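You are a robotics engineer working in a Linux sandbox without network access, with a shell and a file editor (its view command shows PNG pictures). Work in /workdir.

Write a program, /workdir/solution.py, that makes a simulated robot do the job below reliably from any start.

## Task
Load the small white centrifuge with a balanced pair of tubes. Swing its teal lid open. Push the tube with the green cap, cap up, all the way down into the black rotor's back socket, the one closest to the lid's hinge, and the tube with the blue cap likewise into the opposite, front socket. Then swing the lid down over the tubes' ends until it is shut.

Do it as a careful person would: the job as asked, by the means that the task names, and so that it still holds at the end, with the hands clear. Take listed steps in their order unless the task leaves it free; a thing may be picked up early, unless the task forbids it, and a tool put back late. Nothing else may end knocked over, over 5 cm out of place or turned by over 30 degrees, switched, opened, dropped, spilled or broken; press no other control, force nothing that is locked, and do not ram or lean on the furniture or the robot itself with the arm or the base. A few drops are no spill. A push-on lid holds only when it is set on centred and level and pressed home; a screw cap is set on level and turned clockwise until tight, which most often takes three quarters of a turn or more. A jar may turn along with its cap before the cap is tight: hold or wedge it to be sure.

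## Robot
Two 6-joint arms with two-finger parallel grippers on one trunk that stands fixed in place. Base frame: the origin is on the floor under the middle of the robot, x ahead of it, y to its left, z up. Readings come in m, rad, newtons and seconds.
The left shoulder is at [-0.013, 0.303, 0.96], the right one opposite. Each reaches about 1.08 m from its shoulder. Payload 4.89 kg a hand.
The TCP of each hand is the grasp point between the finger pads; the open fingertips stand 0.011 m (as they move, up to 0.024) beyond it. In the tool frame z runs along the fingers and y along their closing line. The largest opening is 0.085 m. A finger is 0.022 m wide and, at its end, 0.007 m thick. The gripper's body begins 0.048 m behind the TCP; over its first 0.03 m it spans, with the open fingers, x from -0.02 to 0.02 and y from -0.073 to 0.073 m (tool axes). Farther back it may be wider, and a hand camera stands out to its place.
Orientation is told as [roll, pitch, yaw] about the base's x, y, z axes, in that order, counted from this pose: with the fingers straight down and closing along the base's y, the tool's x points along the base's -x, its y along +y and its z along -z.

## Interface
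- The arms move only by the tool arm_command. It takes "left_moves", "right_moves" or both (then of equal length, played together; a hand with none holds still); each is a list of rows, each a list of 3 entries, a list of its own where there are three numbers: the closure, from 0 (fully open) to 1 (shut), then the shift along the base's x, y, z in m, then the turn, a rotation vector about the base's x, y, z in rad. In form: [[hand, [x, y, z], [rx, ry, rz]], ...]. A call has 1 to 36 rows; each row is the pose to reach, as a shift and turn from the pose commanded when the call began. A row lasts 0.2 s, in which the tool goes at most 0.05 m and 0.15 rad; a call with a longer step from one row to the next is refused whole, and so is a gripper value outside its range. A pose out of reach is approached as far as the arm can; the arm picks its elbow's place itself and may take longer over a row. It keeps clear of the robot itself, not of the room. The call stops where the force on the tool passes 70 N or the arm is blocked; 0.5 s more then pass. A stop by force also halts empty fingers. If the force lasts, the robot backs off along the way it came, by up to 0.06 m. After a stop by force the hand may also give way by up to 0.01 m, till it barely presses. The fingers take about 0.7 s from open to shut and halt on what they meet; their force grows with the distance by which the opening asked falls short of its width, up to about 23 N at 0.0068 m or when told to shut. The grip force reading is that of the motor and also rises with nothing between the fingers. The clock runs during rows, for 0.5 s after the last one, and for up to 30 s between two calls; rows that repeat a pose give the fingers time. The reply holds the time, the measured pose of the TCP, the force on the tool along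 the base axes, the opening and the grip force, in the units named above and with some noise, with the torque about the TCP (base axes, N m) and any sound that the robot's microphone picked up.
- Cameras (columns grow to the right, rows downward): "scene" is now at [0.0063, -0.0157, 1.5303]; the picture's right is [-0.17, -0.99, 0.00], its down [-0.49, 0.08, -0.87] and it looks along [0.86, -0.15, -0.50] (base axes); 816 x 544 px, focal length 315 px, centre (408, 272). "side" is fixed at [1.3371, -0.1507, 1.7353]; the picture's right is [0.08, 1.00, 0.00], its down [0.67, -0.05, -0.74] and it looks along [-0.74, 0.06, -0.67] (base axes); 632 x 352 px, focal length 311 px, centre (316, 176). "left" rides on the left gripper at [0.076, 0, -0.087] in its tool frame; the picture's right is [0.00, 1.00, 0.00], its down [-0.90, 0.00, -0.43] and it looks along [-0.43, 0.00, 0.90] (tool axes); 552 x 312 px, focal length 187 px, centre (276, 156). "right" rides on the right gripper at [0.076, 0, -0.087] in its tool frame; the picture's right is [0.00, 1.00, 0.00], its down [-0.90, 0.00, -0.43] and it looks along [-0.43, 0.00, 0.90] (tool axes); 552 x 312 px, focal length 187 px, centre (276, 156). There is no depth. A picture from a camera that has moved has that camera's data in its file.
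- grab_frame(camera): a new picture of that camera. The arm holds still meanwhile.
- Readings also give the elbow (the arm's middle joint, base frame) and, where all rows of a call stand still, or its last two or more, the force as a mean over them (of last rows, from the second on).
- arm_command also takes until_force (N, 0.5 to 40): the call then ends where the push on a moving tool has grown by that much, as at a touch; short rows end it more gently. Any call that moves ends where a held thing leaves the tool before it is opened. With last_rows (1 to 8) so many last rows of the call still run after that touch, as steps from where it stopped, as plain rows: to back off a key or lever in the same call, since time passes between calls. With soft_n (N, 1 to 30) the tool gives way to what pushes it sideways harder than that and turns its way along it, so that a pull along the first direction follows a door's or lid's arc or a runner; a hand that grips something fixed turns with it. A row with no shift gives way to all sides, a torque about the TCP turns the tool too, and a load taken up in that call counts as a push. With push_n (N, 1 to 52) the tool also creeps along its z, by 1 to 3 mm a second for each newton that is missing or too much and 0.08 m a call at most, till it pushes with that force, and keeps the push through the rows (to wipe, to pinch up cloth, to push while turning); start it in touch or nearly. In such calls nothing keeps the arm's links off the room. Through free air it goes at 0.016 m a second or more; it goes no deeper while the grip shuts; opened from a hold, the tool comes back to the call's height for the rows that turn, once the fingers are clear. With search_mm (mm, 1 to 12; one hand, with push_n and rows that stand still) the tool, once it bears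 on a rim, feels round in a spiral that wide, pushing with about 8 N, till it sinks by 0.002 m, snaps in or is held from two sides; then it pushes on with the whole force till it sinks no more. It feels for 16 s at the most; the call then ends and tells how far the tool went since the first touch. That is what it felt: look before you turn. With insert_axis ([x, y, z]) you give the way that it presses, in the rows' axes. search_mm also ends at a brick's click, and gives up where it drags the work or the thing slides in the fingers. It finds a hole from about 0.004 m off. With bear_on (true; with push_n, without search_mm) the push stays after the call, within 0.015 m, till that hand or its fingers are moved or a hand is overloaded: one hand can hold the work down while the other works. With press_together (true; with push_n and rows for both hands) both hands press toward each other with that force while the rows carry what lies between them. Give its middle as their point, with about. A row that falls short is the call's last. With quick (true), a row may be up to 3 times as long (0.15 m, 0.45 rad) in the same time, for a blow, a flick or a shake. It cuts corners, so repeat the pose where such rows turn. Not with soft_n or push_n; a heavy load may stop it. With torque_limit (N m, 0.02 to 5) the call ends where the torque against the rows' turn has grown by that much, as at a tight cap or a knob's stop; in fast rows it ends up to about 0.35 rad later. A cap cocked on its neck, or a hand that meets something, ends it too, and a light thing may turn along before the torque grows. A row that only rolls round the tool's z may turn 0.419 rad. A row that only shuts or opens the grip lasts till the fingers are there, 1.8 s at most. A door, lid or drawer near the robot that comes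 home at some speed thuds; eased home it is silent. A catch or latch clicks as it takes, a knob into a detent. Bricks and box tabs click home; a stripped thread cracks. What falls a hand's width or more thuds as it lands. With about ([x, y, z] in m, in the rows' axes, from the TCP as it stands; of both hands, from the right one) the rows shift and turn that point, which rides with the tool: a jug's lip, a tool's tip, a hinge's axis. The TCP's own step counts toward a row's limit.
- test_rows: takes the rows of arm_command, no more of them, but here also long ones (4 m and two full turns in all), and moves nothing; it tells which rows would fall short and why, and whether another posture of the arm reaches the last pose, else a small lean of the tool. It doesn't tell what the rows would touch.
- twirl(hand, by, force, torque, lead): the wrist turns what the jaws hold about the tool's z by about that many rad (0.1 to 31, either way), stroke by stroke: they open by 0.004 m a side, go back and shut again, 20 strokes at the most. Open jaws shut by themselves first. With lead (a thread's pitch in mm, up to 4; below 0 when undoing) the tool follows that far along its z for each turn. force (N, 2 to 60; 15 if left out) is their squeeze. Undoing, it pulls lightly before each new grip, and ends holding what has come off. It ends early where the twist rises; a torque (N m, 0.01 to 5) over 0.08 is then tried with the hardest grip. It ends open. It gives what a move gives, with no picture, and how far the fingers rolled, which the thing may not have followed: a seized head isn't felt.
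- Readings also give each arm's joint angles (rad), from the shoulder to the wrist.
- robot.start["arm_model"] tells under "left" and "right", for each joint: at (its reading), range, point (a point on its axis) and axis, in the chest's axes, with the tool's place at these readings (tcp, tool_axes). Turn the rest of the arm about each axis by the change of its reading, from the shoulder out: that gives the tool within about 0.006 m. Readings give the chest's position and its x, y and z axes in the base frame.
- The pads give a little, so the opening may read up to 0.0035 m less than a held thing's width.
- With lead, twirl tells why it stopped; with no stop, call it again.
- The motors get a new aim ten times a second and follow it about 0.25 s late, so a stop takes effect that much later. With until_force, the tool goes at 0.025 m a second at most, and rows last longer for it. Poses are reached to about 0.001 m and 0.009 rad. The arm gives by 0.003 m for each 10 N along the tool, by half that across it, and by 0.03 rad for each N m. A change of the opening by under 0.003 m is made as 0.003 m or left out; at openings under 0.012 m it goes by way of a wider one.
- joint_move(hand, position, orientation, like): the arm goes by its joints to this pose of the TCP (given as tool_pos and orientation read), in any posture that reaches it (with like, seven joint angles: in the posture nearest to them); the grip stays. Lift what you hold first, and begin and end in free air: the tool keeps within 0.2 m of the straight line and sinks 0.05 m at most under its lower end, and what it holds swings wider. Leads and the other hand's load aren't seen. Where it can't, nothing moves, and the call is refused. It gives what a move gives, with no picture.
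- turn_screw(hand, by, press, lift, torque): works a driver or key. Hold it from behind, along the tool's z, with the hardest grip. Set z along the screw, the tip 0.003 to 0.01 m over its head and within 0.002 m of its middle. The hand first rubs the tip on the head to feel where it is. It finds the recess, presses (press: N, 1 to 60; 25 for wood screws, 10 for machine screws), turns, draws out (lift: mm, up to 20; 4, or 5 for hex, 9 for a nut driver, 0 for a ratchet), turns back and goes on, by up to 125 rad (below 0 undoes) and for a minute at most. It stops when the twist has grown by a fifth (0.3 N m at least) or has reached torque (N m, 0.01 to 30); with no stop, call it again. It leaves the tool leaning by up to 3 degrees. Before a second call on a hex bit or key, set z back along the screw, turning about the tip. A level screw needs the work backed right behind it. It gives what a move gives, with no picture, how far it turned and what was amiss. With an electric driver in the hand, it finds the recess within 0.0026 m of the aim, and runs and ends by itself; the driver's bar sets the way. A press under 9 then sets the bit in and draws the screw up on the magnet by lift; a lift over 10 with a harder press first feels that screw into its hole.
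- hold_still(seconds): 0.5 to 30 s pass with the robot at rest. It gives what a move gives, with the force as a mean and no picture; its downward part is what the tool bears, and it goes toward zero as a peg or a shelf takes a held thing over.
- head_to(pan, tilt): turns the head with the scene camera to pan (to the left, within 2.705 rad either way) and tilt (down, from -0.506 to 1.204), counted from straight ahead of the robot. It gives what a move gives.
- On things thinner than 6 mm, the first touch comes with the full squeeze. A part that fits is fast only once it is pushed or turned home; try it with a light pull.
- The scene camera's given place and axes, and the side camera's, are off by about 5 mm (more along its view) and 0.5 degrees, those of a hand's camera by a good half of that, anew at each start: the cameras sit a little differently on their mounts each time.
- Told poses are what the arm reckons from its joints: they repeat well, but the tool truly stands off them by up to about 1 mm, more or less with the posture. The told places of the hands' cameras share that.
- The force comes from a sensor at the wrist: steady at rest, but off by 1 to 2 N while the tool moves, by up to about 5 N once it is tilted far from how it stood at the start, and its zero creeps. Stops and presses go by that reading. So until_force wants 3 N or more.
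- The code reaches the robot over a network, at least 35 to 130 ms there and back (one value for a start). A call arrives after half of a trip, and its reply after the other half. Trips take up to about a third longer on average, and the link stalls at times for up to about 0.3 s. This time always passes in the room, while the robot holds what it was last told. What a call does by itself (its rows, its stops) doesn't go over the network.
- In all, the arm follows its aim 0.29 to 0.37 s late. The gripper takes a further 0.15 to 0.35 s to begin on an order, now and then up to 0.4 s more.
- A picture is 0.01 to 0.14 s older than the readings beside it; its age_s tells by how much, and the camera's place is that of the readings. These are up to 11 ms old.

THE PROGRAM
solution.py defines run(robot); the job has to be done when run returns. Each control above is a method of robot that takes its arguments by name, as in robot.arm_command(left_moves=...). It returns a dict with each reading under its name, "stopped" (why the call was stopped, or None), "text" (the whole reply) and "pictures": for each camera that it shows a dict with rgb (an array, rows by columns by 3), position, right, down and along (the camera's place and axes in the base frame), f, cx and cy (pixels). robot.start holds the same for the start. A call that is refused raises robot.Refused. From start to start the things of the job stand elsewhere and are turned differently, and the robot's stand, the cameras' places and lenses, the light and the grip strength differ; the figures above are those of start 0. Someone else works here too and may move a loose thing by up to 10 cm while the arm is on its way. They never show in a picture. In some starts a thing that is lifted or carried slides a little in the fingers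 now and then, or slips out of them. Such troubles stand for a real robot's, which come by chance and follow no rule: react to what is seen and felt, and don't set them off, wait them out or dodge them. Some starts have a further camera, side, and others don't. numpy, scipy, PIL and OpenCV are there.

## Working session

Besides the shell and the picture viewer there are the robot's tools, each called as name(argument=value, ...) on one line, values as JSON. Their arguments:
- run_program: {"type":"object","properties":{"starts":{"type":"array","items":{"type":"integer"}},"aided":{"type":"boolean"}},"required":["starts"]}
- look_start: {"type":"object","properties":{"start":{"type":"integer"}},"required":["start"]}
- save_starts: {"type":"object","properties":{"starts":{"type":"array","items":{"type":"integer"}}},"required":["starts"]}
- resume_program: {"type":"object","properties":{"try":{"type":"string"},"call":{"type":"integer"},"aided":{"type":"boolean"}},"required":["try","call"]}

Start 0 reads:
clock: 0.0
left_tool_pos: [0.3833, 0.0604, 1.3812]
left_orientation: [0.0, 0.0, -0.001]
left_force: [0.0, 0.0, 0.0]
left_ft_torque: [0.0, 0.0, 0.0]
left_gripper_width: 0.0853
left_gripper_force: 0.0
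left_joint angles: [0.559, 0.133, 0.0, 0.773, 0.906, 1.571, 0.557]
left_elbow: [0.1039, 0.384, 1.3811]
right_tool_pos: [0.3331, -0.1987, 1.4144]
right_orientation: [0.0, 0.004, 0.0]
right_force: [0.0, 0.0, 0.0]
right_ft_torque: [0.0, 0.0, 0.0]
right_gripper_width: 0.0853
right_gripper_force: 0.0
right_joint angles: [0.29, -0.126, 0.0, 0.92, 0.791, 1.571, 0.29]
right_elbow: [0.0069, -0.429, 1.382]
chest position: [-0.0001, -0.0, 0.9599]
chest axes: [[1.0, -0.0004, 0.0], [0.0004, 1.0, 0.0], [0.0, 0.0, 1.0]]
head pan, tilt: [-0.169, 0.52]
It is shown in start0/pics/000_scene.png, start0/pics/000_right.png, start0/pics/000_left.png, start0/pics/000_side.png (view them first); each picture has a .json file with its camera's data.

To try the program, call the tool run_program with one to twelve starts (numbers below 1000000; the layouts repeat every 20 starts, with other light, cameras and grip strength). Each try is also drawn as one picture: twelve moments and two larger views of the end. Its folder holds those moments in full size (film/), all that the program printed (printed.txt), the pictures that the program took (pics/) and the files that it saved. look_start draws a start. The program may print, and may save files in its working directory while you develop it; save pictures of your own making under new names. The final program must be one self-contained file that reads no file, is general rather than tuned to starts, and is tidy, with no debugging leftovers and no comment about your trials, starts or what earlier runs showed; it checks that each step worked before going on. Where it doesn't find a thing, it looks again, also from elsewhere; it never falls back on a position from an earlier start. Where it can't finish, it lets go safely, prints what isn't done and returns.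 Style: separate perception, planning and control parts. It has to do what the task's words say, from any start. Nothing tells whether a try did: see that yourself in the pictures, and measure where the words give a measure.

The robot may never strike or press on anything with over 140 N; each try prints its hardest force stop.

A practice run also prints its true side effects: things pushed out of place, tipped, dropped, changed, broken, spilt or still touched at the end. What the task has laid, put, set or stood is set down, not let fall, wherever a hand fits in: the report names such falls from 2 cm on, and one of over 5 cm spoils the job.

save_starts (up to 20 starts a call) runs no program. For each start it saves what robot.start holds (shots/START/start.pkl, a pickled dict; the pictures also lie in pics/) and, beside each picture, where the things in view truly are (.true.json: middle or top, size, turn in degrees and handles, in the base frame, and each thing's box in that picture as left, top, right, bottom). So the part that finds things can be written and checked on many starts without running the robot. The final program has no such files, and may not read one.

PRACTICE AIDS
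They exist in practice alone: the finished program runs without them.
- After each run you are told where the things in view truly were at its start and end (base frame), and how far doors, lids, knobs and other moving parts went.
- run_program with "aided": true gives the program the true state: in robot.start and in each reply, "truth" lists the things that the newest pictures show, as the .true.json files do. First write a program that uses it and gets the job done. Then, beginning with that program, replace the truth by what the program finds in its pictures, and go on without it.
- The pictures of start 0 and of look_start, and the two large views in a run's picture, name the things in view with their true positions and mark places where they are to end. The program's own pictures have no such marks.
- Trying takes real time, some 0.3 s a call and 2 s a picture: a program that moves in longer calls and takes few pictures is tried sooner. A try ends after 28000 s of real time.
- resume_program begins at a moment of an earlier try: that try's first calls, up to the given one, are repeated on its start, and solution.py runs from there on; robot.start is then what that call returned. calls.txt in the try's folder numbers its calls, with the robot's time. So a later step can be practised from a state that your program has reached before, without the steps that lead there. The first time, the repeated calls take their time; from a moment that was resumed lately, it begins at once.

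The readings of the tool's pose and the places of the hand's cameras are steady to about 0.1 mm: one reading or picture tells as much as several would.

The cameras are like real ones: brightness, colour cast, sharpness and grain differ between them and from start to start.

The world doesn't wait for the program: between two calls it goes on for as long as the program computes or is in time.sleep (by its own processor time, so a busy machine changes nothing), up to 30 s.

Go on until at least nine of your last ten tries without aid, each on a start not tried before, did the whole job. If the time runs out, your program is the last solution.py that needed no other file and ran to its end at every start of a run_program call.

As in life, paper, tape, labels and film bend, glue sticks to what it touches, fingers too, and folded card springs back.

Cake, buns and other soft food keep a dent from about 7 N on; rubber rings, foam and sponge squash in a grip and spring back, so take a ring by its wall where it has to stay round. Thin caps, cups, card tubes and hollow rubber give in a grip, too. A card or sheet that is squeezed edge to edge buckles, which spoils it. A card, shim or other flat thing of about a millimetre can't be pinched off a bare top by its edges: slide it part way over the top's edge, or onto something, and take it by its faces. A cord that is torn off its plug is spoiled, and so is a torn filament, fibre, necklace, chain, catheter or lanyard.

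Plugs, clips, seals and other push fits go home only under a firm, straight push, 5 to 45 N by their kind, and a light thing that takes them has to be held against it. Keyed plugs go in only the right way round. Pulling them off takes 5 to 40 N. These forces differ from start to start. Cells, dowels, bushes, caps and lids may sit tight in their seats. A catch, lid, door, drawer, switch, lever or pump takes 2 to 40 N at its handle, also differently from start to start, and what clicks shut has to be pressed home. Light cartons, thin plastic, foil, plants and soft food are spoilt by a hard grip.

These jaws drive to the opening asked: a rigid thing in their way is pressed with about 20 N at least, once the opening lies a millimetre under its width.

```bash
cd /workdir; ls -laR . | head -60; cat start0/pics/*.json; nproc; free -g; python3 -c "import sys,numpy,scipy,cv2,PIL;print(sys.version,numpy.__version__,scipy.__version__,cv2.__version__,PIL.__version__)"
```

```text
.:
total 16
drwxr-xr-x  4 agent agent 4096 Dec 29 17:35 .
drwxr-xr-x 22 root  root  4096 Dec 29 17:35 ..
drwxr-xr-x  2 agent agent 4096 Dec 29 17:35 pics
drwxr-xr-x  3 agent agent 4096 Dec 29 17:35 start0

./pics:
total 8
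drwxr-xr-x 2 agent agent 4096 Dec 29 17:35 .
drwxr-xr-x 4 agent agent 4096 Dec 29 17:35 ..

./start0:
total 12
drwxr-xr-x 3 agent agent 4096 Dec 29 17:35 .
drwxr-xr-x 4 agent agent 4096 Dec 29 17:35 ..
drwxr-xr-x 2 agent agent 4096 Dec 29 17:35 pics

./start0/pics:
total 1488
drwxr-xr-x 2 agent agent   4096 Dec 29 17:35 .
drwxr-xr-x 3 agent agent   4096 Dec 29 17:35 ..
-rw-r--r-- 1 agent agent    190 Jan  1  1970 000_left.json
-rw-r--r-- 1 agent agent 222609 Jan  1  1970 000_left.png
-rw-r--r-- 1 agent agent    194 Jan  1  1970 000_right.json
-rw-r--r-- 1 agent agent 264248 Jan  1  1970 000_right.png
-rw-r--r-- 1 agent agent    199 Jan  1  1970 000_scene.json
-rw-r--r-- 1 agent agent 699404 Jan  1  1970 000_scene.png
-rw-r--r-- 1 agent agent    198 Jan  1  1970 000_side.json
-rw-r--r-- 1 agent agent 305789 Jan  1  1970 000_side.png
{"position": [0.3074, 0.0609, 1.4675], "right": [0.0012, 1.0, 0.002], "down": [0.9028, -0.0019, 0.43], "along": [0.43, 0.0013, -0.9028], "f": 187.3, "cx": 276.0, "cy": 156.0, "age_s": 0.032}{"position": [0.2576, -0.1987, 1.5019], "right": [0.0008, 1.0, 0.0012], "down": [0.904, -0.0013, 0.4276], "along": [0.4276, 0.0008, -0.904], "f": 187.3, "cx": 276.0, "cy": 156.0, "age_s": 0.047}{"position": [0.0063, -0.0157, 1.5303], "right": [-0.1681, -0.9858, 0.0], "down": [-0.4893, 0.0835, -0.8681], "along": [0.8558, -0.146, -0.4963], "f": 314.6, "cx": 408.0, "cy": 272.0, "age_s": 0.024}{"position": [1.3371, -0.1507, 1.7353], "right": [0.0802, 0.9968, 0.0], "down": [0.6697, -0.0539, -0.7407], "along": [-0.7383, 0.0594, -0.6719], "f": 311.4, "cx": 316.0, "cy": 176.0, "age_s": 0.034}2
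               total        used        free      shared  buff/cache   available
Mem:               3           0           3           0           0           3
Swap:              0           0           0
3.13.15 (main, Aug  5 2026, 12:25:43) [GCC 15.3.0] 2.3.5 1.16.1 4.12.0 12.3.0
```

View /workdir/start0/pics/000_scene.png

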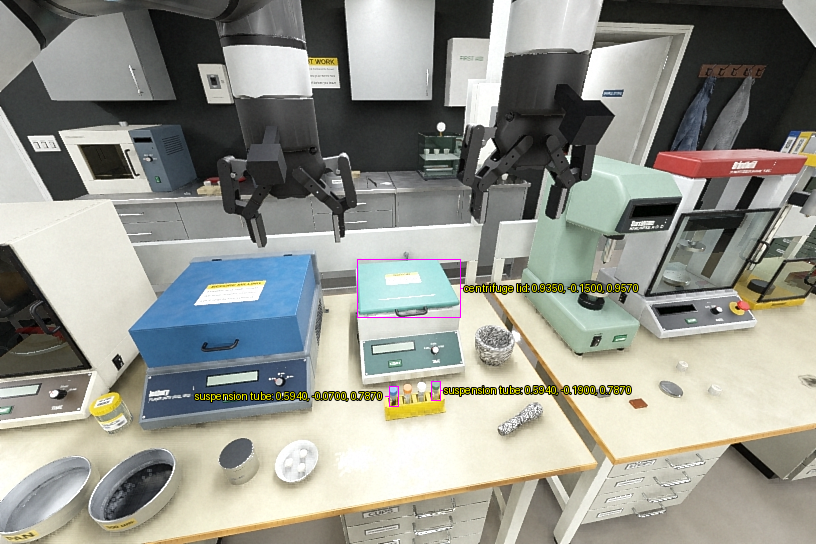

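View /workdir/start0/pics/000_right.png

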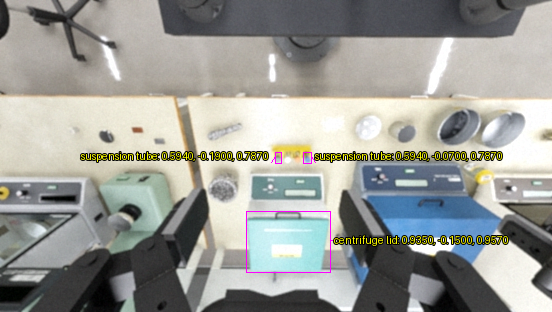

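View /workdir/start0/pics/000_left.png

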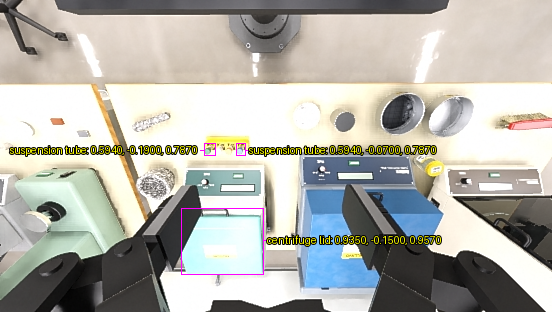

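View /workdir/start0/pics/000_side.png

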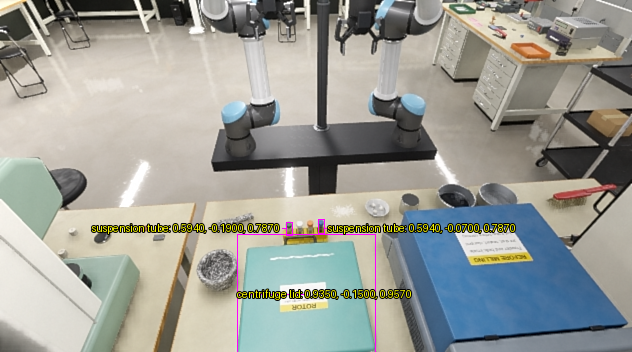

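save_starts(starts=[0,1,2,3,4,5,6,7,8,9,10,11,12,13,14,15,16,17,18,19])

```text
shots/0: start.pkl, pics/000_scene.true.json, pics/000_right.true.json, pics/000_left.true.json, pics/000_side.true.json
shots/1: start.pkl, pics/000_scene.true.json, pics/000_right.true.json, pics/000_left.true.json, pics/000_side.true.json
shots/2: start.pkl, pics/000_scene.true.json, pics/000_right.true.json, pics/000_left.true.json, pics/000_side.true.json
shots/3: start.pkl, pics/000_scene.true.json, pics/000_right.true.json, pics/000_left.true.json, pics/000_side.true.json
shots/4: start.pkl, pics/000_scene.true.json, pics/000_right.true.json, pics/000_left.true.json, pics/000_side.true.json
shots/5: start.pkl, pics/000_scene.true.json, pics/000_right.true.json, pics/000_left.true.json, pics/000_side.true.json
shots/6: start.pkl, pics/000_scene.true.json, pics/000_right.true.json, pics/000_left.true.json, pics/000_side.true.json
shots/7: start.pkl, pics/000_scene.true.json, pics/000_right.true.json, pics/000_left.true.json, pics/000_side.true.json
shots/8: start.pkl, pics/000_scene.true.json, pics/000_right.true.json, pics/000_left.true.json, pics/000_side.true.json
shots/9: start.pkl, pics/000_scene.true.json, pics/000_right.true.json, pics/000_left.true.json, pics/000_side.true.json
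shots/10: start.pkl, pics/000_scene.true.json, pics/000_right.true.json, pics/000_left.true.json, pics/000_side.true.json
shots/11: start.pkl, pics/000_scene.true.json, pics/000_right.true.json, pics/000_left.true.json, pics/000_side.true.json
shots/12: start.pkl, pics/000_scene.true.json, pics/000_right.true.json, pics/000_left.true.json, pics/000_side.true.json
shots/13: start.pkl, pics/000_scene.true.json, pics/000_right.true.json, pics/000_left.true.json, pics/000_side.true.json
shots/14: start.pkl, pics/000_scene.true.json, pics/000_right.true.json, pics/000_left.true.json, pics/000_side.true.json
shots/15: start.pkl, pics/000_scene.true.json, pics/000_right.true.json, pics/000_left.true.json, pics/000_side.true.json
shots/16: start.pkl, pics/000_scene.true.json, pics/000_right.true.json, pics/000_left.true.json, pics/000_side.true.json
shots/17: start.pkl, pics/000_scene.true.json, pics/000_right.true.json, pics/000_left.true.json, pics/000_side.true.json
shots/18: start.pkl, pics/000_scene.true.json, pics/000_right.true.json, pics/000_left.true.json, pics/000_side.true.json
shots/19: start.pkl, pics/000_scene.true.json, pics/000_right.true.json, pics/000_left.true.json, pics/000_side.true.json
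```

```bash
cd /workdir; ls -R shots/0 shots/1; cat shots/0/pics/000_scene.true.json; echo; python3 -c "
import pickle,pprint
s=pickle.load(open('shots/0/start.pkl','rb'))
for k,v in s.items():
    if k=='pictures':
        for c,p in v.items(): print(c,{a:(b.shape if a=='rgb' else b) for a,b in p.items()})
    else: print(k, end=' '); pprint.pprint(v,width=200)
"
for i in $(seq 0 19); do echo $i; python3 -c "
import json
d=json.load(open('shots/$i/pics/000_scene.true.json'))
for t in d: print('  ',t)
"; done
```

```text
shots/0:
pics
start.pkl

shots/0/pics:
000_left.json
000_left.png
000_left.true.json
000_right.json
000_right.png
000_right.true.json
000_scene.json
000_scene.png
000_scene.true.json
000_side.json
000_side.png
000_side.true.json

shots/1:
pics
start.pkl

shots/1/pics:
000_left.json
000_left.png
000_left.true.json
000_right.json
000_right.png
000_right.true.json
000_scene.json
000_scene.png
000_scene.true.json
000_side.json
000_side.png
000_side.true.json
{"time_s": 0.0, "things": [{"name": "centrifuge lid", "centre": [0.935, -0.15, 0.957], "handles": [[0.752, -0.15, 0.957]], "moves": "turns", "axis": [0.0, 1.0, 0.0], "pivot": [1.095, -0.15, 0.957], "now": -0.0, "shut_open": [0.0, 95.0], "box": [357, 259, 460, 317]}, {"name": "suspension tube", "centre": [0.594, -0.19, 0.787], "size": [0.022, 0.022, 0.085], "yaw": 180.0, "tilt": 0, "foot_top_z": [0.745, 0.83], "box": [431, 381, 440, 400]}, {"name": "suspension tube", "centre": [0.594, -0.07, 0.787], "size": [0.022, 0.022, 0.085], "yaw": 180.0, "tilt": 0, "foot_top_z": [0.745, 0.83], "box": [389, 386, 398, 406]}]}
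stopped None
text ('clock: 0.0\n'
 'left_tool_pos: [0.3833, 0.0604, 1.3812]\n'
 'left_orientation: [0.0, 0.0, -0.001]\n'
 'left_force: [0.0, 0.0, 0.0]\n'
 'left_ft_torque: [0.0, 0.0, 0.0]\n'
 'left_gripper_width: 0.0853\n'
 'left_gripper_force: 0.0\n'
 'left_joint angles: [0.559, 0.133, 0.0, 0.773, 0.906, 1.571, 0.557]\n'
 'left_elbow: [0.1039, 0.384, 1.3811]\n'
 'right_tool_pos: [0.3331, -0.1987, 1.4144]\n'
 'right_orientation: [0.0, 0.004, 0.0]\n'
 'right_force: [0.0, 0.0, 0.0]\n'
 'right_ft_torque: [0.0, 0.0, 0.0]\n'
 'right_gripper_width: 0.0853\n'
 'right_gripper_force: 0.0\n'
 'right_joint angles: [0.29, -0.126, 0.0, 0.92, 0.791, 1.571, 0.29]\n'
 'right_elbow: [0.0069, -0.429, 1.382]\n'
 'chest position: [-0.0001, -0.0, 0.9599]\n'
 'chest axes: [[1.0, -0.0004, 0.0], [0.0004, 1.0, 0.0], [0.0, 0.0, 1.0]]\n'
 'head pan, tilt: [-0.169, 0.52]')
clock 0.0
left_tool_pos [0.3833, 0.0604, 1.3812]
left_orientation [0.0, 0.0, -0.001]
left_force [0.0, 0.0, 0.0]
left_ft_torque [0.0, 0.0, 0.0]
left_gripper_width 0.0853
left_gripper_force 0.0
left_joint angles [0.559, 0.133, 0.0, 0.773, 0.906, 1.571, 0.557]
left_elbow [0.1039, 0.384, 1.3811]
right_tool_pos [0.3331, -0.1987, 1.4144]
right_orientation [0.0, 0.004, 0.0]
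right_force [0.0, 0.0, 0.0]
right_ft_torque [0.0, 0.0, 0.0]
right_gripper_width 0.0853
right_gripper_force 0.0
right_joint angles [0.29, -0.126, 0.0, 0.92, 0.791, 1.571, 0.29]
right_elbow [0.0069, -0.429, 1.382]
chest position [-0.0001, -0.0, 0.9599]
chest axes [[1.0, -0.0004, 0.0], [0.0004, 1.0, 0.0], [0.0, 0.0, 1.0]]
head pan, tilt [-0.169, 0.52]
scene {'position': array([ 0.0063, -0.0157,  1.5303]), 'right': array([-0.1681, -0.9858,  0.    ]), 'down': array([-0.4893,  0.0835, -0.8681]), 'along': array([ 0.8558, -0.146 , -0.4963]), 'f': 314.6, 'cx': 408.0, 'cy': 272.0, 'age_s': 0.024, 'rgb': (544, 816, 3)}
right {'position': array([ 0.2576, -0.1987,  1.5019]), 'right': array([8.0e-04, 1.0e+00, 1.2e-03]), 'down': array([ 0.904 , -0.0013,  0.4276]), 'along': array([ 4.276e-01,  8.000e-04, -9.040e-01]), 'f': 187.3, 'cx': 276.0, 'cy': 156.0, 'age_s': 0.047, 'rgb': (312, 552, 3)}
left {'position': array([0.3074, 0.0609, 1.4675]), 'right': array([0.0012, 1.    , 0.002 ]), 'down': array([ 0.9028, -0.0019,  0.43  ]), 'along': array([ 0.43  ,  0.0013, -0.9028]), 'f': 187.3, 'cx': 276.0, 'cy': 156.0, 'age_s': 0.032, 'rgb': (312, 552, 3)}
side {'position': array([ 1.3371, -0.1507,  1.7353]), 'right': array([0.0802, 0.9968, 0.    ]), 'down': array([ 0.6697, -0.0539, -0.7407]), 'along': array([-0.7383,  0.0594, -0.6719]), 'f': 311.4, 'cx': 316.0, 'cy': 176.0, 'age_s': 0.034, 'rgb': (352, 632, 3)}
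arm_model {'left': {'at': [0.55781, 0.1323, 0.0, 0.77336, 0.90583, 1.57062, 0.55728],
          'axis': [[0.0, 0.0, -1.0], [0.5293, 0.8484, 0.0], [0.0, 0.0, 0.0], [0.5293, 0.8484, 0.0], [-0.5293, -0.8484, 0.0], [0.8484, -0.5293, 0.0002], [-0.0001, 0.0002, 1.0]],
          'point': [[0.06, 0.42, 0.0], [-0.013, 0.3029, 0.0], [-0.013, 0.3029, 0.0], [0.1038, 0.3844, 0.4213], [0.3655, 0.2211, 0.6633], [0.2983, 0.1134, 0.6633], [0.3831, 0.0604, 0.5633]],
          'range': [[-2.96706, 2.96706], [-1.65806, 1.95477], [0.0, 0.0], [0.03491, 2.86234], [-1.15192, 4.76475], [-2.96706, 2.96706], [-3.05433, 3.05433]],
          'slides': [False, False, False, False, False, False, False],
          'tcp': [0.3831, 0.0604, 0.4212],
          'tool_axes': [[-1.0, 0.0006, -0.0001], [0.0006, 1.0, -0.0002], [0.0001, -0.0002, -1.0]]},
 'right': {'at': [0.28972, -0.12619, 0.0, 0.91909, 0.78994, 1.5708, 0.2899],
           'axis': [[0.0, 0.0, 1.0], [-0.2857, 0.9583, 0.0], [0.0, 0.0, 0.0], [-0.2857, 0.9583, 0.0], [0.2857, -0.9583, 0.0], [-0.9583, -0.2857, 0.0029], [-0.0028, -0.0009, -1.0]],
           'point': [[0.06, -0.42, 0.0], [0.0206, -0.2878, 0.0], [0.0206, -0.2878, 0.0], [0.0067, -0.4286, 0.4216], [0.2744, -0.3488, 0.6967], [0.2381, -0.2271, 0.6967], [0.3336, -0.1986, 0.5964]],
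           'range': [[-2.96706, 2.96706], [-1.65806, 1.95477], [0.0, 0.0], [0.03491, 2.86234], [-1.15192, 4.76475], [-2.96706, 2.96706], [-3.05433, 3.05433]],
           'slides': [False, False, False, False, False, False, False],
           'tcp': [0.3332, -0.1987, 0.4544],
           'tool_axes': [[-1.0, 0.0002, 0.0028], [0.0002, 1.0, -0.0009], [-0.0028, -0.0009, -1.0]]}}
0
   time_s
   things
1
   time_s
   things
2
   time_s
   things
3
   time_s
   things
4
   time_s
   things
5
   time_s
   things
6
   time_s
   things
7
   time_s
   things
8
   time_s
   things
9
   time_s
   things
10
   time_s
   things
11
   time_s
   things
12
   time_s
   things
13
   time_s
   things
14
   time_s
   things
15
   time_s
   things
16
   time_s
   things
17
   time_s
   things
18
   time_s
   things
19
   time_s
   things
```

```bash
cd /workdir; python3 -c "
import json,pickle
for i in range(20):
    d=json.load(open(f'shots/{i}/pics/000_scene.true.json'))
    s=pickle.load(open(f'shots/{i}/start.pkl','rb'))
    print(i, s['left_tool_pos'], s['right_tool_pos'], s['head pan, tilt'], list(s['pictures']), s['chest position'], s['pictures']['scene']['f'], s['pictures']['left']['f'], s['pictures']['left']['rgb'].shape)
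    for t in d['things']:
        if 'lid' in t['name']: print('    lid',t['centre'],t['handles'],t['axis'],t['pivot'],t['now'],t['shut_open'])
        else: print('    ',t['name'],t['centre'],t.get('size'),t.get('yaw'),t.get('foot_top_z'))
"
python3 -c "
from PIL import Image
for k in range(5):
    im=Image.new('RGB',(816*2,544*2))
    for j in range(4):
        im.paste(Image.open(f'shots/{k*4+j}/pics/000_scene.png'),((j%2)*816,(j//2)*544))
    im.save(f'/tmp/m{k}.png')
"
```

```text
0 [0.3833, 0.0604, 1.3812] [0.3331, -0.1987, 1.4144] [-0.169, 0.52] ['scene', 'right', 'left', 'side'] [-0.0001, -0.0, 0.9599] 314.6 187.3 (312, 552, 3)
    lid [0.935, -0.15, 0.957] [[0.752, -0.15, 0.957]] [0.0, 1.0, 0.0] [1.095, -0.15, 0.957] -0.0 [0.0, 95.0]
     suspension tube [0.594, -0.19, 0.787] [0.022, 0.022, 0.085] 180.0 [0.745, 0.83]
     suspension tube [0.594, -0.07, 0.787] [0.022, 0.022, 0.085] 180.0 [0.745, 0.83]
1 [0.3734, 0.1032, 1.3813] [0.3473, -0.1735, 1.4213] [-0.337, 0.737] ['scene', 'right', 'left', 'side'] [0.0, 0.0, 0.9599] 360.5 187.3 (312, 552, 3)
    lid [0.885, -0.05, 0.957] [[0.702, -0.05, 0.957]] [0.0, 1.0, 0.0] [1.045, -0.05, 0.957] -0.0 [0.0, 95.0]
     suspension tube [0.47, -0.05, 0.787] [0.022, 0.022, 0.085] 180.0 [0.745, 0.83]
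     suspension tube [0.47, 0.07, 0.787] [0.022, 0.022, 0.085] 180.0 [0.745, 0.83]
2 [0.3847, 0.0512, 1.4112] [0.332, -0.2011, 1.4317] [-0.002, 0.668] ['scene', 'right', 'left', 'side'] [0.0001, 0.0, 0.96] 343.9 187.3 (312, 552, 3)
    lid [0.885, -0.15, 0.957] [[0.702, -0.15, 0.957]] [0.0, 1.0, 0.0] [1.045, -0.15, 0.957] -0.0 [0.0, 95.0]
     suspension tube [0.47, -0.246, 0.787] [0.022, 0.022, 0.085] 180.0 [0.745, 0.83]
     suspension tube [0.47, -0.126, 0.787] [0.022, 0.022, 0.085] 180.0 [0.745, 0.83]
3 [0.3782, 0.0871, 1.3814] [0.3462, -0.1751, 1.4257] [-0.291, 0.721] ['scene', 'right', 'left', 'side'] [0.0001, 0.0001, 0.9599] 326.0 187.3 (312, 552, 3)
    lid [0.885, -0.1, 0.957] [[0.702, -0.1, 0.957]] [0.0, 1.0, 0.0] [1.045, -0.1, 0.957] -0.0 [0.0, 95.0]
     suspension tube [0.342, -0.14, 0.787] [0.022, 0.022, 0.085] 180.0 [0.745, 0.83]
     suspension tube [0.342, -0.02, 0.787] [0.022, 0.022, 0.085] 180.0 [0.745, 0.83]
4 [0.3861, 0.0401, 1.3817] [0.3698, -0.2969, 1.3818] [-0.077, 0.63] ['scene', 'right', 'left', 'side'] [0.0001, 0.0, 0.96] 314.2 187.3 (312, 552, 3)
    lid [0.885, -0.15, 0.957] [[0.702, -0.15, 0.957]] [0.0, 1.0, 0.0] [1.045, -0.15, 0.957] -0.0 [0.0, 95.0]
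     suspension tube [0.47, -0.241, 0.787] [0.022, 0.022, 0.085] 180.0 [0.745, 0.83]
     suspension tube [0.47, -0.121, 0.787] [0.022, 0.022, 0.085] 180.0 [0.745, 0.83]
5 [0.3757, 0.0954, 1.3814] [0.3639, -0.304, 1.3813] [-0.403, 0.691] ['scene', 'right', 'left', 'side'] [0.0, 0.0, 0.9599] 321.1 187.3 (312, 552, 3)
    lid [0.885, -0.15, 0.957] [[0.702, -0.15, 0.957]] [0.0, 1.0, 0.0] [1.045, -0.15, 0.957] -0.0 [0.0, 95.0]
     suspension tube [0.427, -0.19, 0.787] [0.022, 0.022, 0.085] 180.0 [0.745, 0.83]
     suspension tube [0.427, -0.07, 0.787] [0.022, 0.022, 0.085] 180.0 [0.745, 0.83]
6 [0.3747, 0.1017, 1.3815] [0.3224, -0.2161, 1.3811] [-0.319, 0.642] ['scene', 'right', 'left', 'side'] [-0.0001, 0.0001, 0.9599] 309.8 187.3 (312, 552, 3)
    lid [0.885, -0.15, 0.957] [[0.702, -0.15, 0.957]] [0.0, 1.0, 0.0] [1.045, -0.15, 0.957] -0.0 [0.0, 95.0]
     suspension tube [0.365, -0.19, 0.787] [0.022, 0.022, 0.085] 180.0 [0.745, 0.83]
     suspension tube [0.365, -0.07, 0.787] [0.022, 0.022, 0.085] 180.0 [0.745, 0.83]
7 [0.3799, 0.0788, 1.3819] [0.3233, -0.2145, 1.3814] [-0.01, 0.574] ['scene', 'right', 'left', 'side'] [-0.0, -0.0002, 0.9598] 396.8 187.3 (312, 552, 3)
    lid [0.885, -0.15, 0.957] [[0.702, -0.15, 0.957]] [0.0, 1.0, 0.0] [1.045, -0.15, 0.957] -0.0 [0.0, 95.0]
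     suspension tube [0.533, -0.19, 0.787] [0.022, 0.022, 0.085] -180.0 [0.745, 0.83]
     suspension tube [0.533, -0.07, 0.787] [0.022, 0.022, 0.085] -180.0 [0.745, 0.83]
8 [0.3832, 0.0618, 1.3817] [0.3167, -0.2241, 1.4209] [-0.368, 0.646] ['scene', 'right', 'left', 'side'] [-0.0001, 0.0, 0.9601] 308.3 187.3 (312, 552, 3)
    lid [0.885, -0.2, 0.957] [[0.702, -0.2, 0.957]] [0.0, 1.0, 0.0] [1.045, -0.2, 0.957] -0.0 [0.0, 95.0]
     suspension tube [0.47, -0.142, 0.787] [0.022, 0.022, 0.085] -180.0 [0.745, 0.83]
     suspension tube [0.47, -0.022, 0.787] [0.022, 0.022, 0.085] -180.0 [0.745, 0.83]
9 [0.3842, 0.0572, 1.3816] [0.2991, -0.2466, 1.4287] [-0.574, 0.581] ['scene', 'right', 'left', 'side'] [0.0001, 0.0, 0.9602] 312.4 187.3 (312, 552, 3)
    lid [0.885, -0.2, 0.957] [[0.702, -0.2, 0.957]] [0.0, 1.0, 0.0] [1.045, -0.2, 0.957] -0.0 [0.0, 95.0]
     suspension tube [0.47, -0.334, 0.787] [0.022, 0.022, 0.085] 180.0 [0.745, 0.83]
     suspension tube [0.47, -0.214, 0.787] [0.022, 0.022, 0.085] 180.0 [0.745, 0.83]
10 [0.3588, 0.147, 1.381] [0.3244, -0.2128, 1.3811] [-0.002, 0.7] ['scene', 'right', 'left', 'side'] [-0.0, -0.0, 0.9601] 321.1 187.3 (312, 552, 3)
    lid [0.885, -0.1, 0.957] [[0.702, -0.1, 0.957]] [0.0, 1.0, 0.0] [1.045, -0.1, 0.957] -0.0 [0.0, 95.0]
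     suspension tube [0.47, -0.073, 0.787] [0.022, 0.022, 0.085] 180.0 [0.745, 0.83]
     suspension tube [0.47, 0.047, 0.787] [0.022, 0.022, 0.085] 180.0 [0.745, 0.83]
11 [0.3641, 0.1355, 1.3818] [0.3369, -0.1918, 1.3814] [0.082, 0.672] ['scene', 'right', 'left', 'side'] [0.0001, 0.0001, 0.96] 374.1 187.3 (312, 552, 3)
    lid [0.885, -0.1, 0.957] [[0.702, -0.1, 0.957]] [0.0, 1.0, 0.0] [1.045, -0.1, 0.957] -0.0 [0.0, 95.0]
     suspension tube [0.378, -0.14, 0.787] [0.022, 0.022, 0.085] -180.0 [0.745, 0.83]
     suspension tube [0.378, -0.02, 0.787] [0.022, 0.022, 0.085] -180.0 [0.745, 0.83]
12 [0.3798, 0.0802, 1.3812] [0.3282, -0.208, 1.3815] [0.178, 0.607] ['scene', 'right', 'left', 'side'] [-0.0001, -0.0001, 0.9599] 333.7 187.3 (312, 552, 3)
    lid [0.885, -0.1, 0.957] [[0.702, -0.1, 0.957]] [0.0, 1.0, 0.0] [1.045, -0.1, 0.957] -0.0 [0.0, 95.0]
     suspension tube [0.615, -0.14, 0.787] [0.022, 0.022, 0.085] 180.0 [0.745, 0.83]
     suspension tube [0.615, -0.02, 0.787] [0.022, 0.022, 0.085] 180.0 [0.745, 0.83]
13 [0.3716, 0.1128, 1.3808] [0.3697, -0.2971, 1.4102] [0.113, 0.527] ['scene', 'right', 'left', 'side'] [0.0002, -0.0001, 0.96] 334.2 187.3 (312, 552, 3)
    lid [0.885, -0.15, 0.957] [[0.702, -0.15, 0.957]] [0.0, 1.0, 0.0] [1.045, -0.15, 0.957] -0.0 [0.0, 95.0]
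     suspension tube [0.547, -0.19, 0.787] [0.022, 0.022, 0.085] 180.0 [0.745, 0.83]
     suspension tube [0.547, -0.07, 0.787] [0.022, 0.022, 0.085] 180.0 [0.745, 0.83]
14 [0.3848, 0.0484, 1.3815] [0.3155, -0.2251, 1.3811] [-0.014, 0.747] ['scene', 'right', 'left', 'side'] [0.0001, -0.0001, 0.96] 341.0 187.3 (312, 552, 3)
    lid [0.885, -0.15, 0.957] [[0.702, -0.15, 0.957]] [0.0, 1.0, 0.0] [1.045, -0.15, 0.957] -0.0 [0.0, 95.0]
     suspension tube [0.346, -0.19, 0.787] [0.022, 0.022, 0.085] -180.0 [0.745, 0.83]
     suspension tube [0.346, -0.07, 0.787] [0.022, 0.022, 0.085] -180.0 [0.745, 0.83]
15 [0.3784, 0.0876, 1.3817] [0.3486, -0.17, 1.3821] [0.12, 0.635] ['scene', 'right', 'left', 'side'] [-0.0001, -0.0001, 0.9601] 330.7 187.3 (312, 552, 3)
    lid [0.885, -0.1, 0.957] [[0.702, -0.1, 0.957]] [0.0, 1.0, 0.0] [1.045, -0.1, 0.957] -0.0 [0.0, 95.0]
     suspension tube [0.47, -0.109, 0.787] [0.022, 0.022, 0.085] 180.0 [0.745, 0.83]
     suspension tube [0.47, 0.011, 0.787] [0.022, 0.022, 0.085] 180.0 [0.745, 0.83]
16 [0.3804, 0.0781, 1.3814] [0.375, -0.2899, 1.3821] [-0.468, 0.703] ['scene', 'right', 'left', 'side'] [-0.0001, -0.0, 0.9601] 337.4 187.3 (312, 552, 3)
    lid [0.885, -0.15, 0.957] [[0.702, -0.15, 0.957]] [0.0, 1.0, 0.0] [1.045, -0.15, 0.957] -0.0 [0.0, 95.0]
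     suspension tube [0.565, -0.19, 0.787] [0.022, 0.022, 0.085] 180.0 [0.745, 0.83]
     suspension tube [0.565, -0.07, 0.787] [0.022, 0.022, 0.085] 180.0 [0.745, 0.83]
17 [0.3213, 0.2179, 1.3814] [0.3797, -0.082, 1.3812] [0.328, 0.66] ['scene', 'right', 'left', 'side'] [0.0001, 0.0002, 0.9601] 410.2 187.3 (312, 552, 3)
    lid [0.885, 0.15, 0.957] [[0.702, 0.15, 0.957]] [0.0, 1.0, 0.0] [1.045, 0.15, 0.957] -0.0 [0.0, 95.0]
     suspension tube [0.47, 0.03, 0.787] [0.022, 0.022, 0.085] 180.0 [0.745, 0.83]
     suspension tube [0.47, 0.15, 0.787] [0.022, 0.022, 0.085] 180.0 [0.745, 0.83]
18 [0.3559, 0.1549, 1.3811] [0.3292, -0.2045, 1.3817] [0.026, 0.679] ['scene', 'right', 'left', 'side'] [0.0002, -0.0, 0.9599] 421.0 187.3 (312, 552, 3)
    lid [0.885, -0.05, 0.957] [[0.702, -0.05, 0.957]] [0.0, 1.0, 0.0] [1.045, -0.05, 0.957] -0.0 [0.0, 95.0]
     suspension tube [0.381, -0.09, 0.787] [0.022, 0.022, 0.085] 180.0 [0.745, 0.83]
     suspension tube [0.381, 0.03, 0.787] [0.022, 0.022, 0.085] 180.0 [0.745, 0.83]
19 [0.3819, 0.0707, 1.3816] [0.3131, -0.2304, 1.4279] [0.056, 0.728] ['scene', 'right', 'left', 'side'] [-0.0001, 0.0001, 0.9598] 342.0 187.3 (312, 552, 3)
    lid [0.885, -0.1, 0.957] [[0.702, -0.1, 0.957]] [0.0, 1.0, 0.0] [1.045, -0.1, 0.957] -0.0 [0.0, 95.0]
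     suspension tube [0.47, -0.228, 0.787] [0.022, 0.022, 0.085] 180.0 [0.745, 0.83]
     suspension tube [0.47, -0.108, 0.787] [0.022, 0.022, 0.085] 180.0 [0.745, 0.83]
```

View /tmp/m0.png

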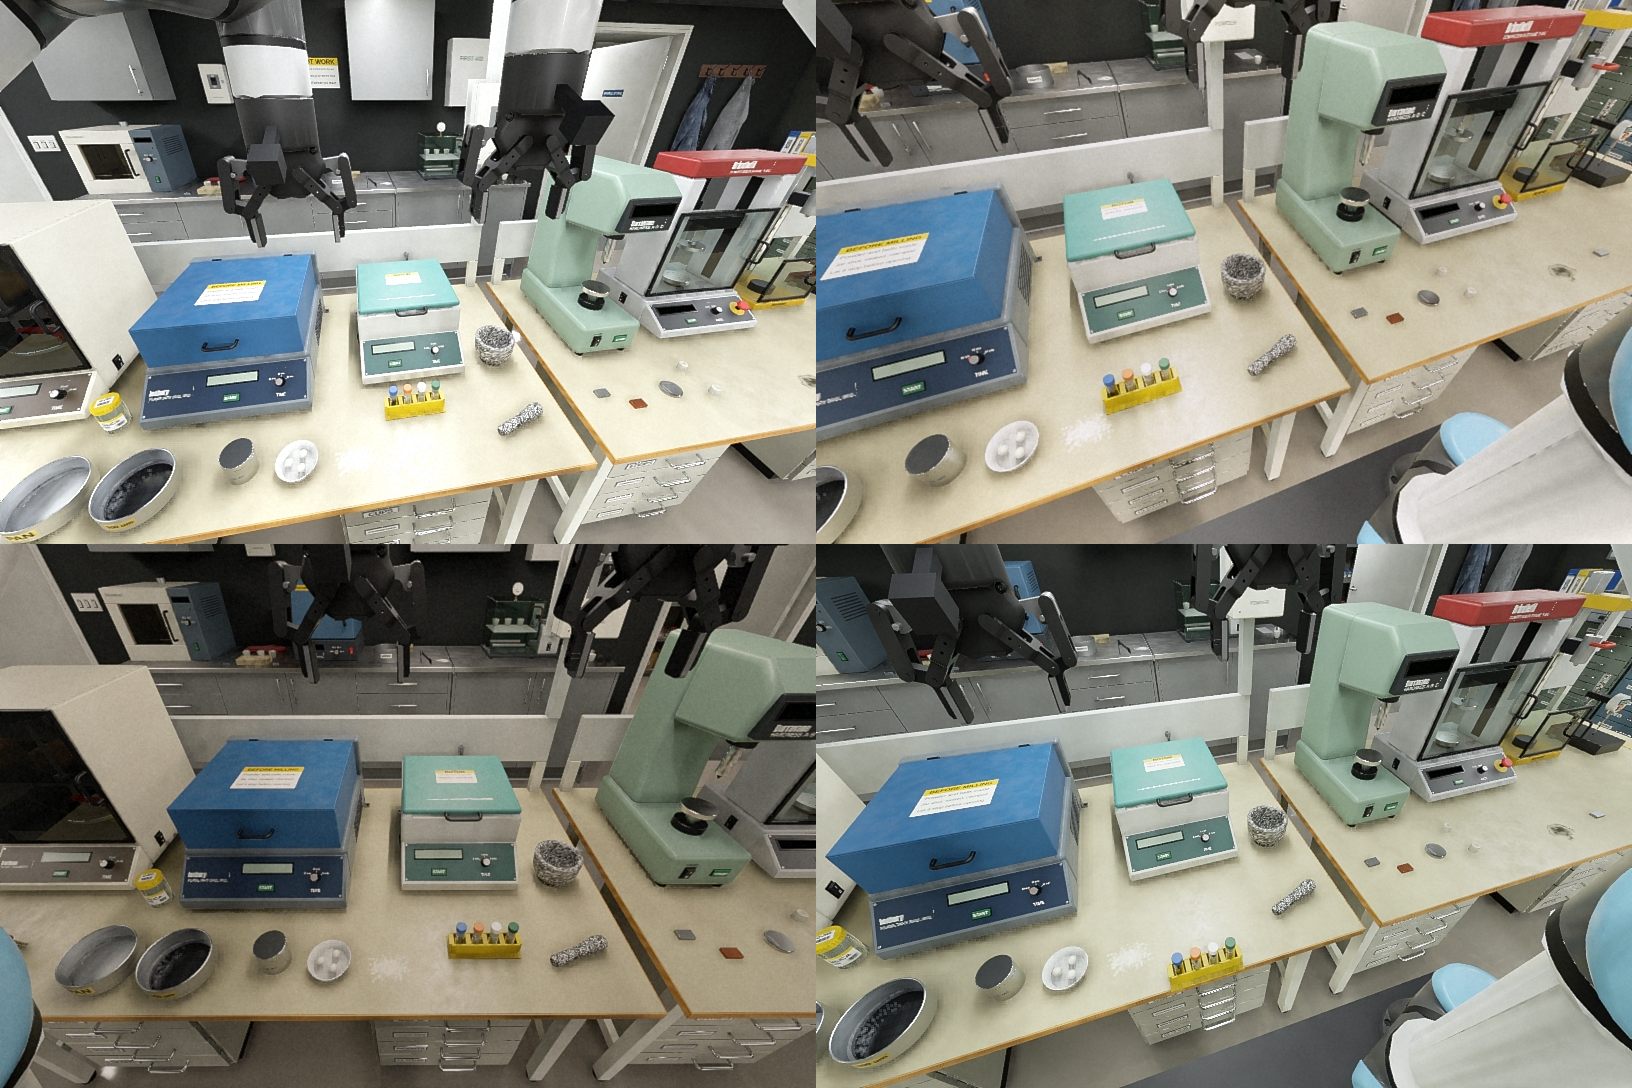

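View /tmp/m1.png

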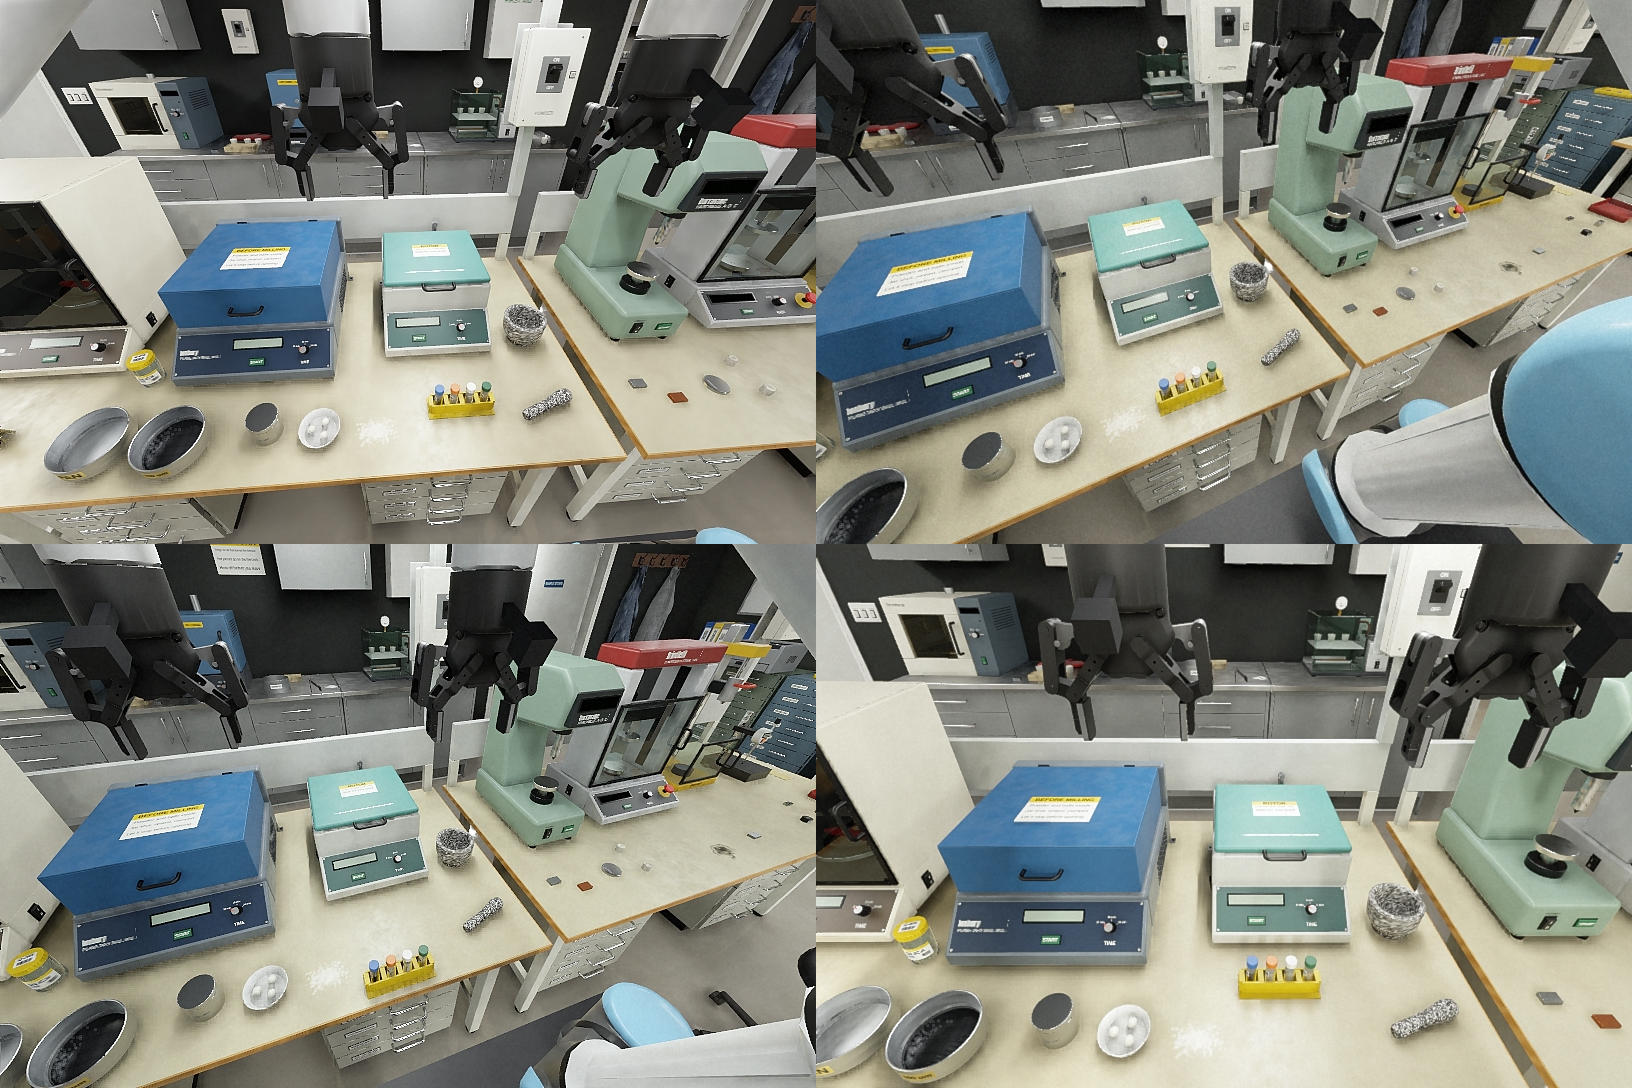

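```bash
cd /workdir; python3 -c "
from PIL import Image
im=Image.new('RGB',(544*3,363*4))
for j in range(12):
    im.paste(Image.open(f'shots/{8+j}/pics/000_scene.png').resize((544,363),Image.LANCZOS),((j%3)*544,(j//3)*363))
im.save(f'/tmp/m2.png')
Image.open('shots/18/pics/000_scene.png').crop((330,170,630,470)).resize((1050,1050),Image.LANCZOS).save('/tmp/z.png')
"
```

```text
(no output)
```

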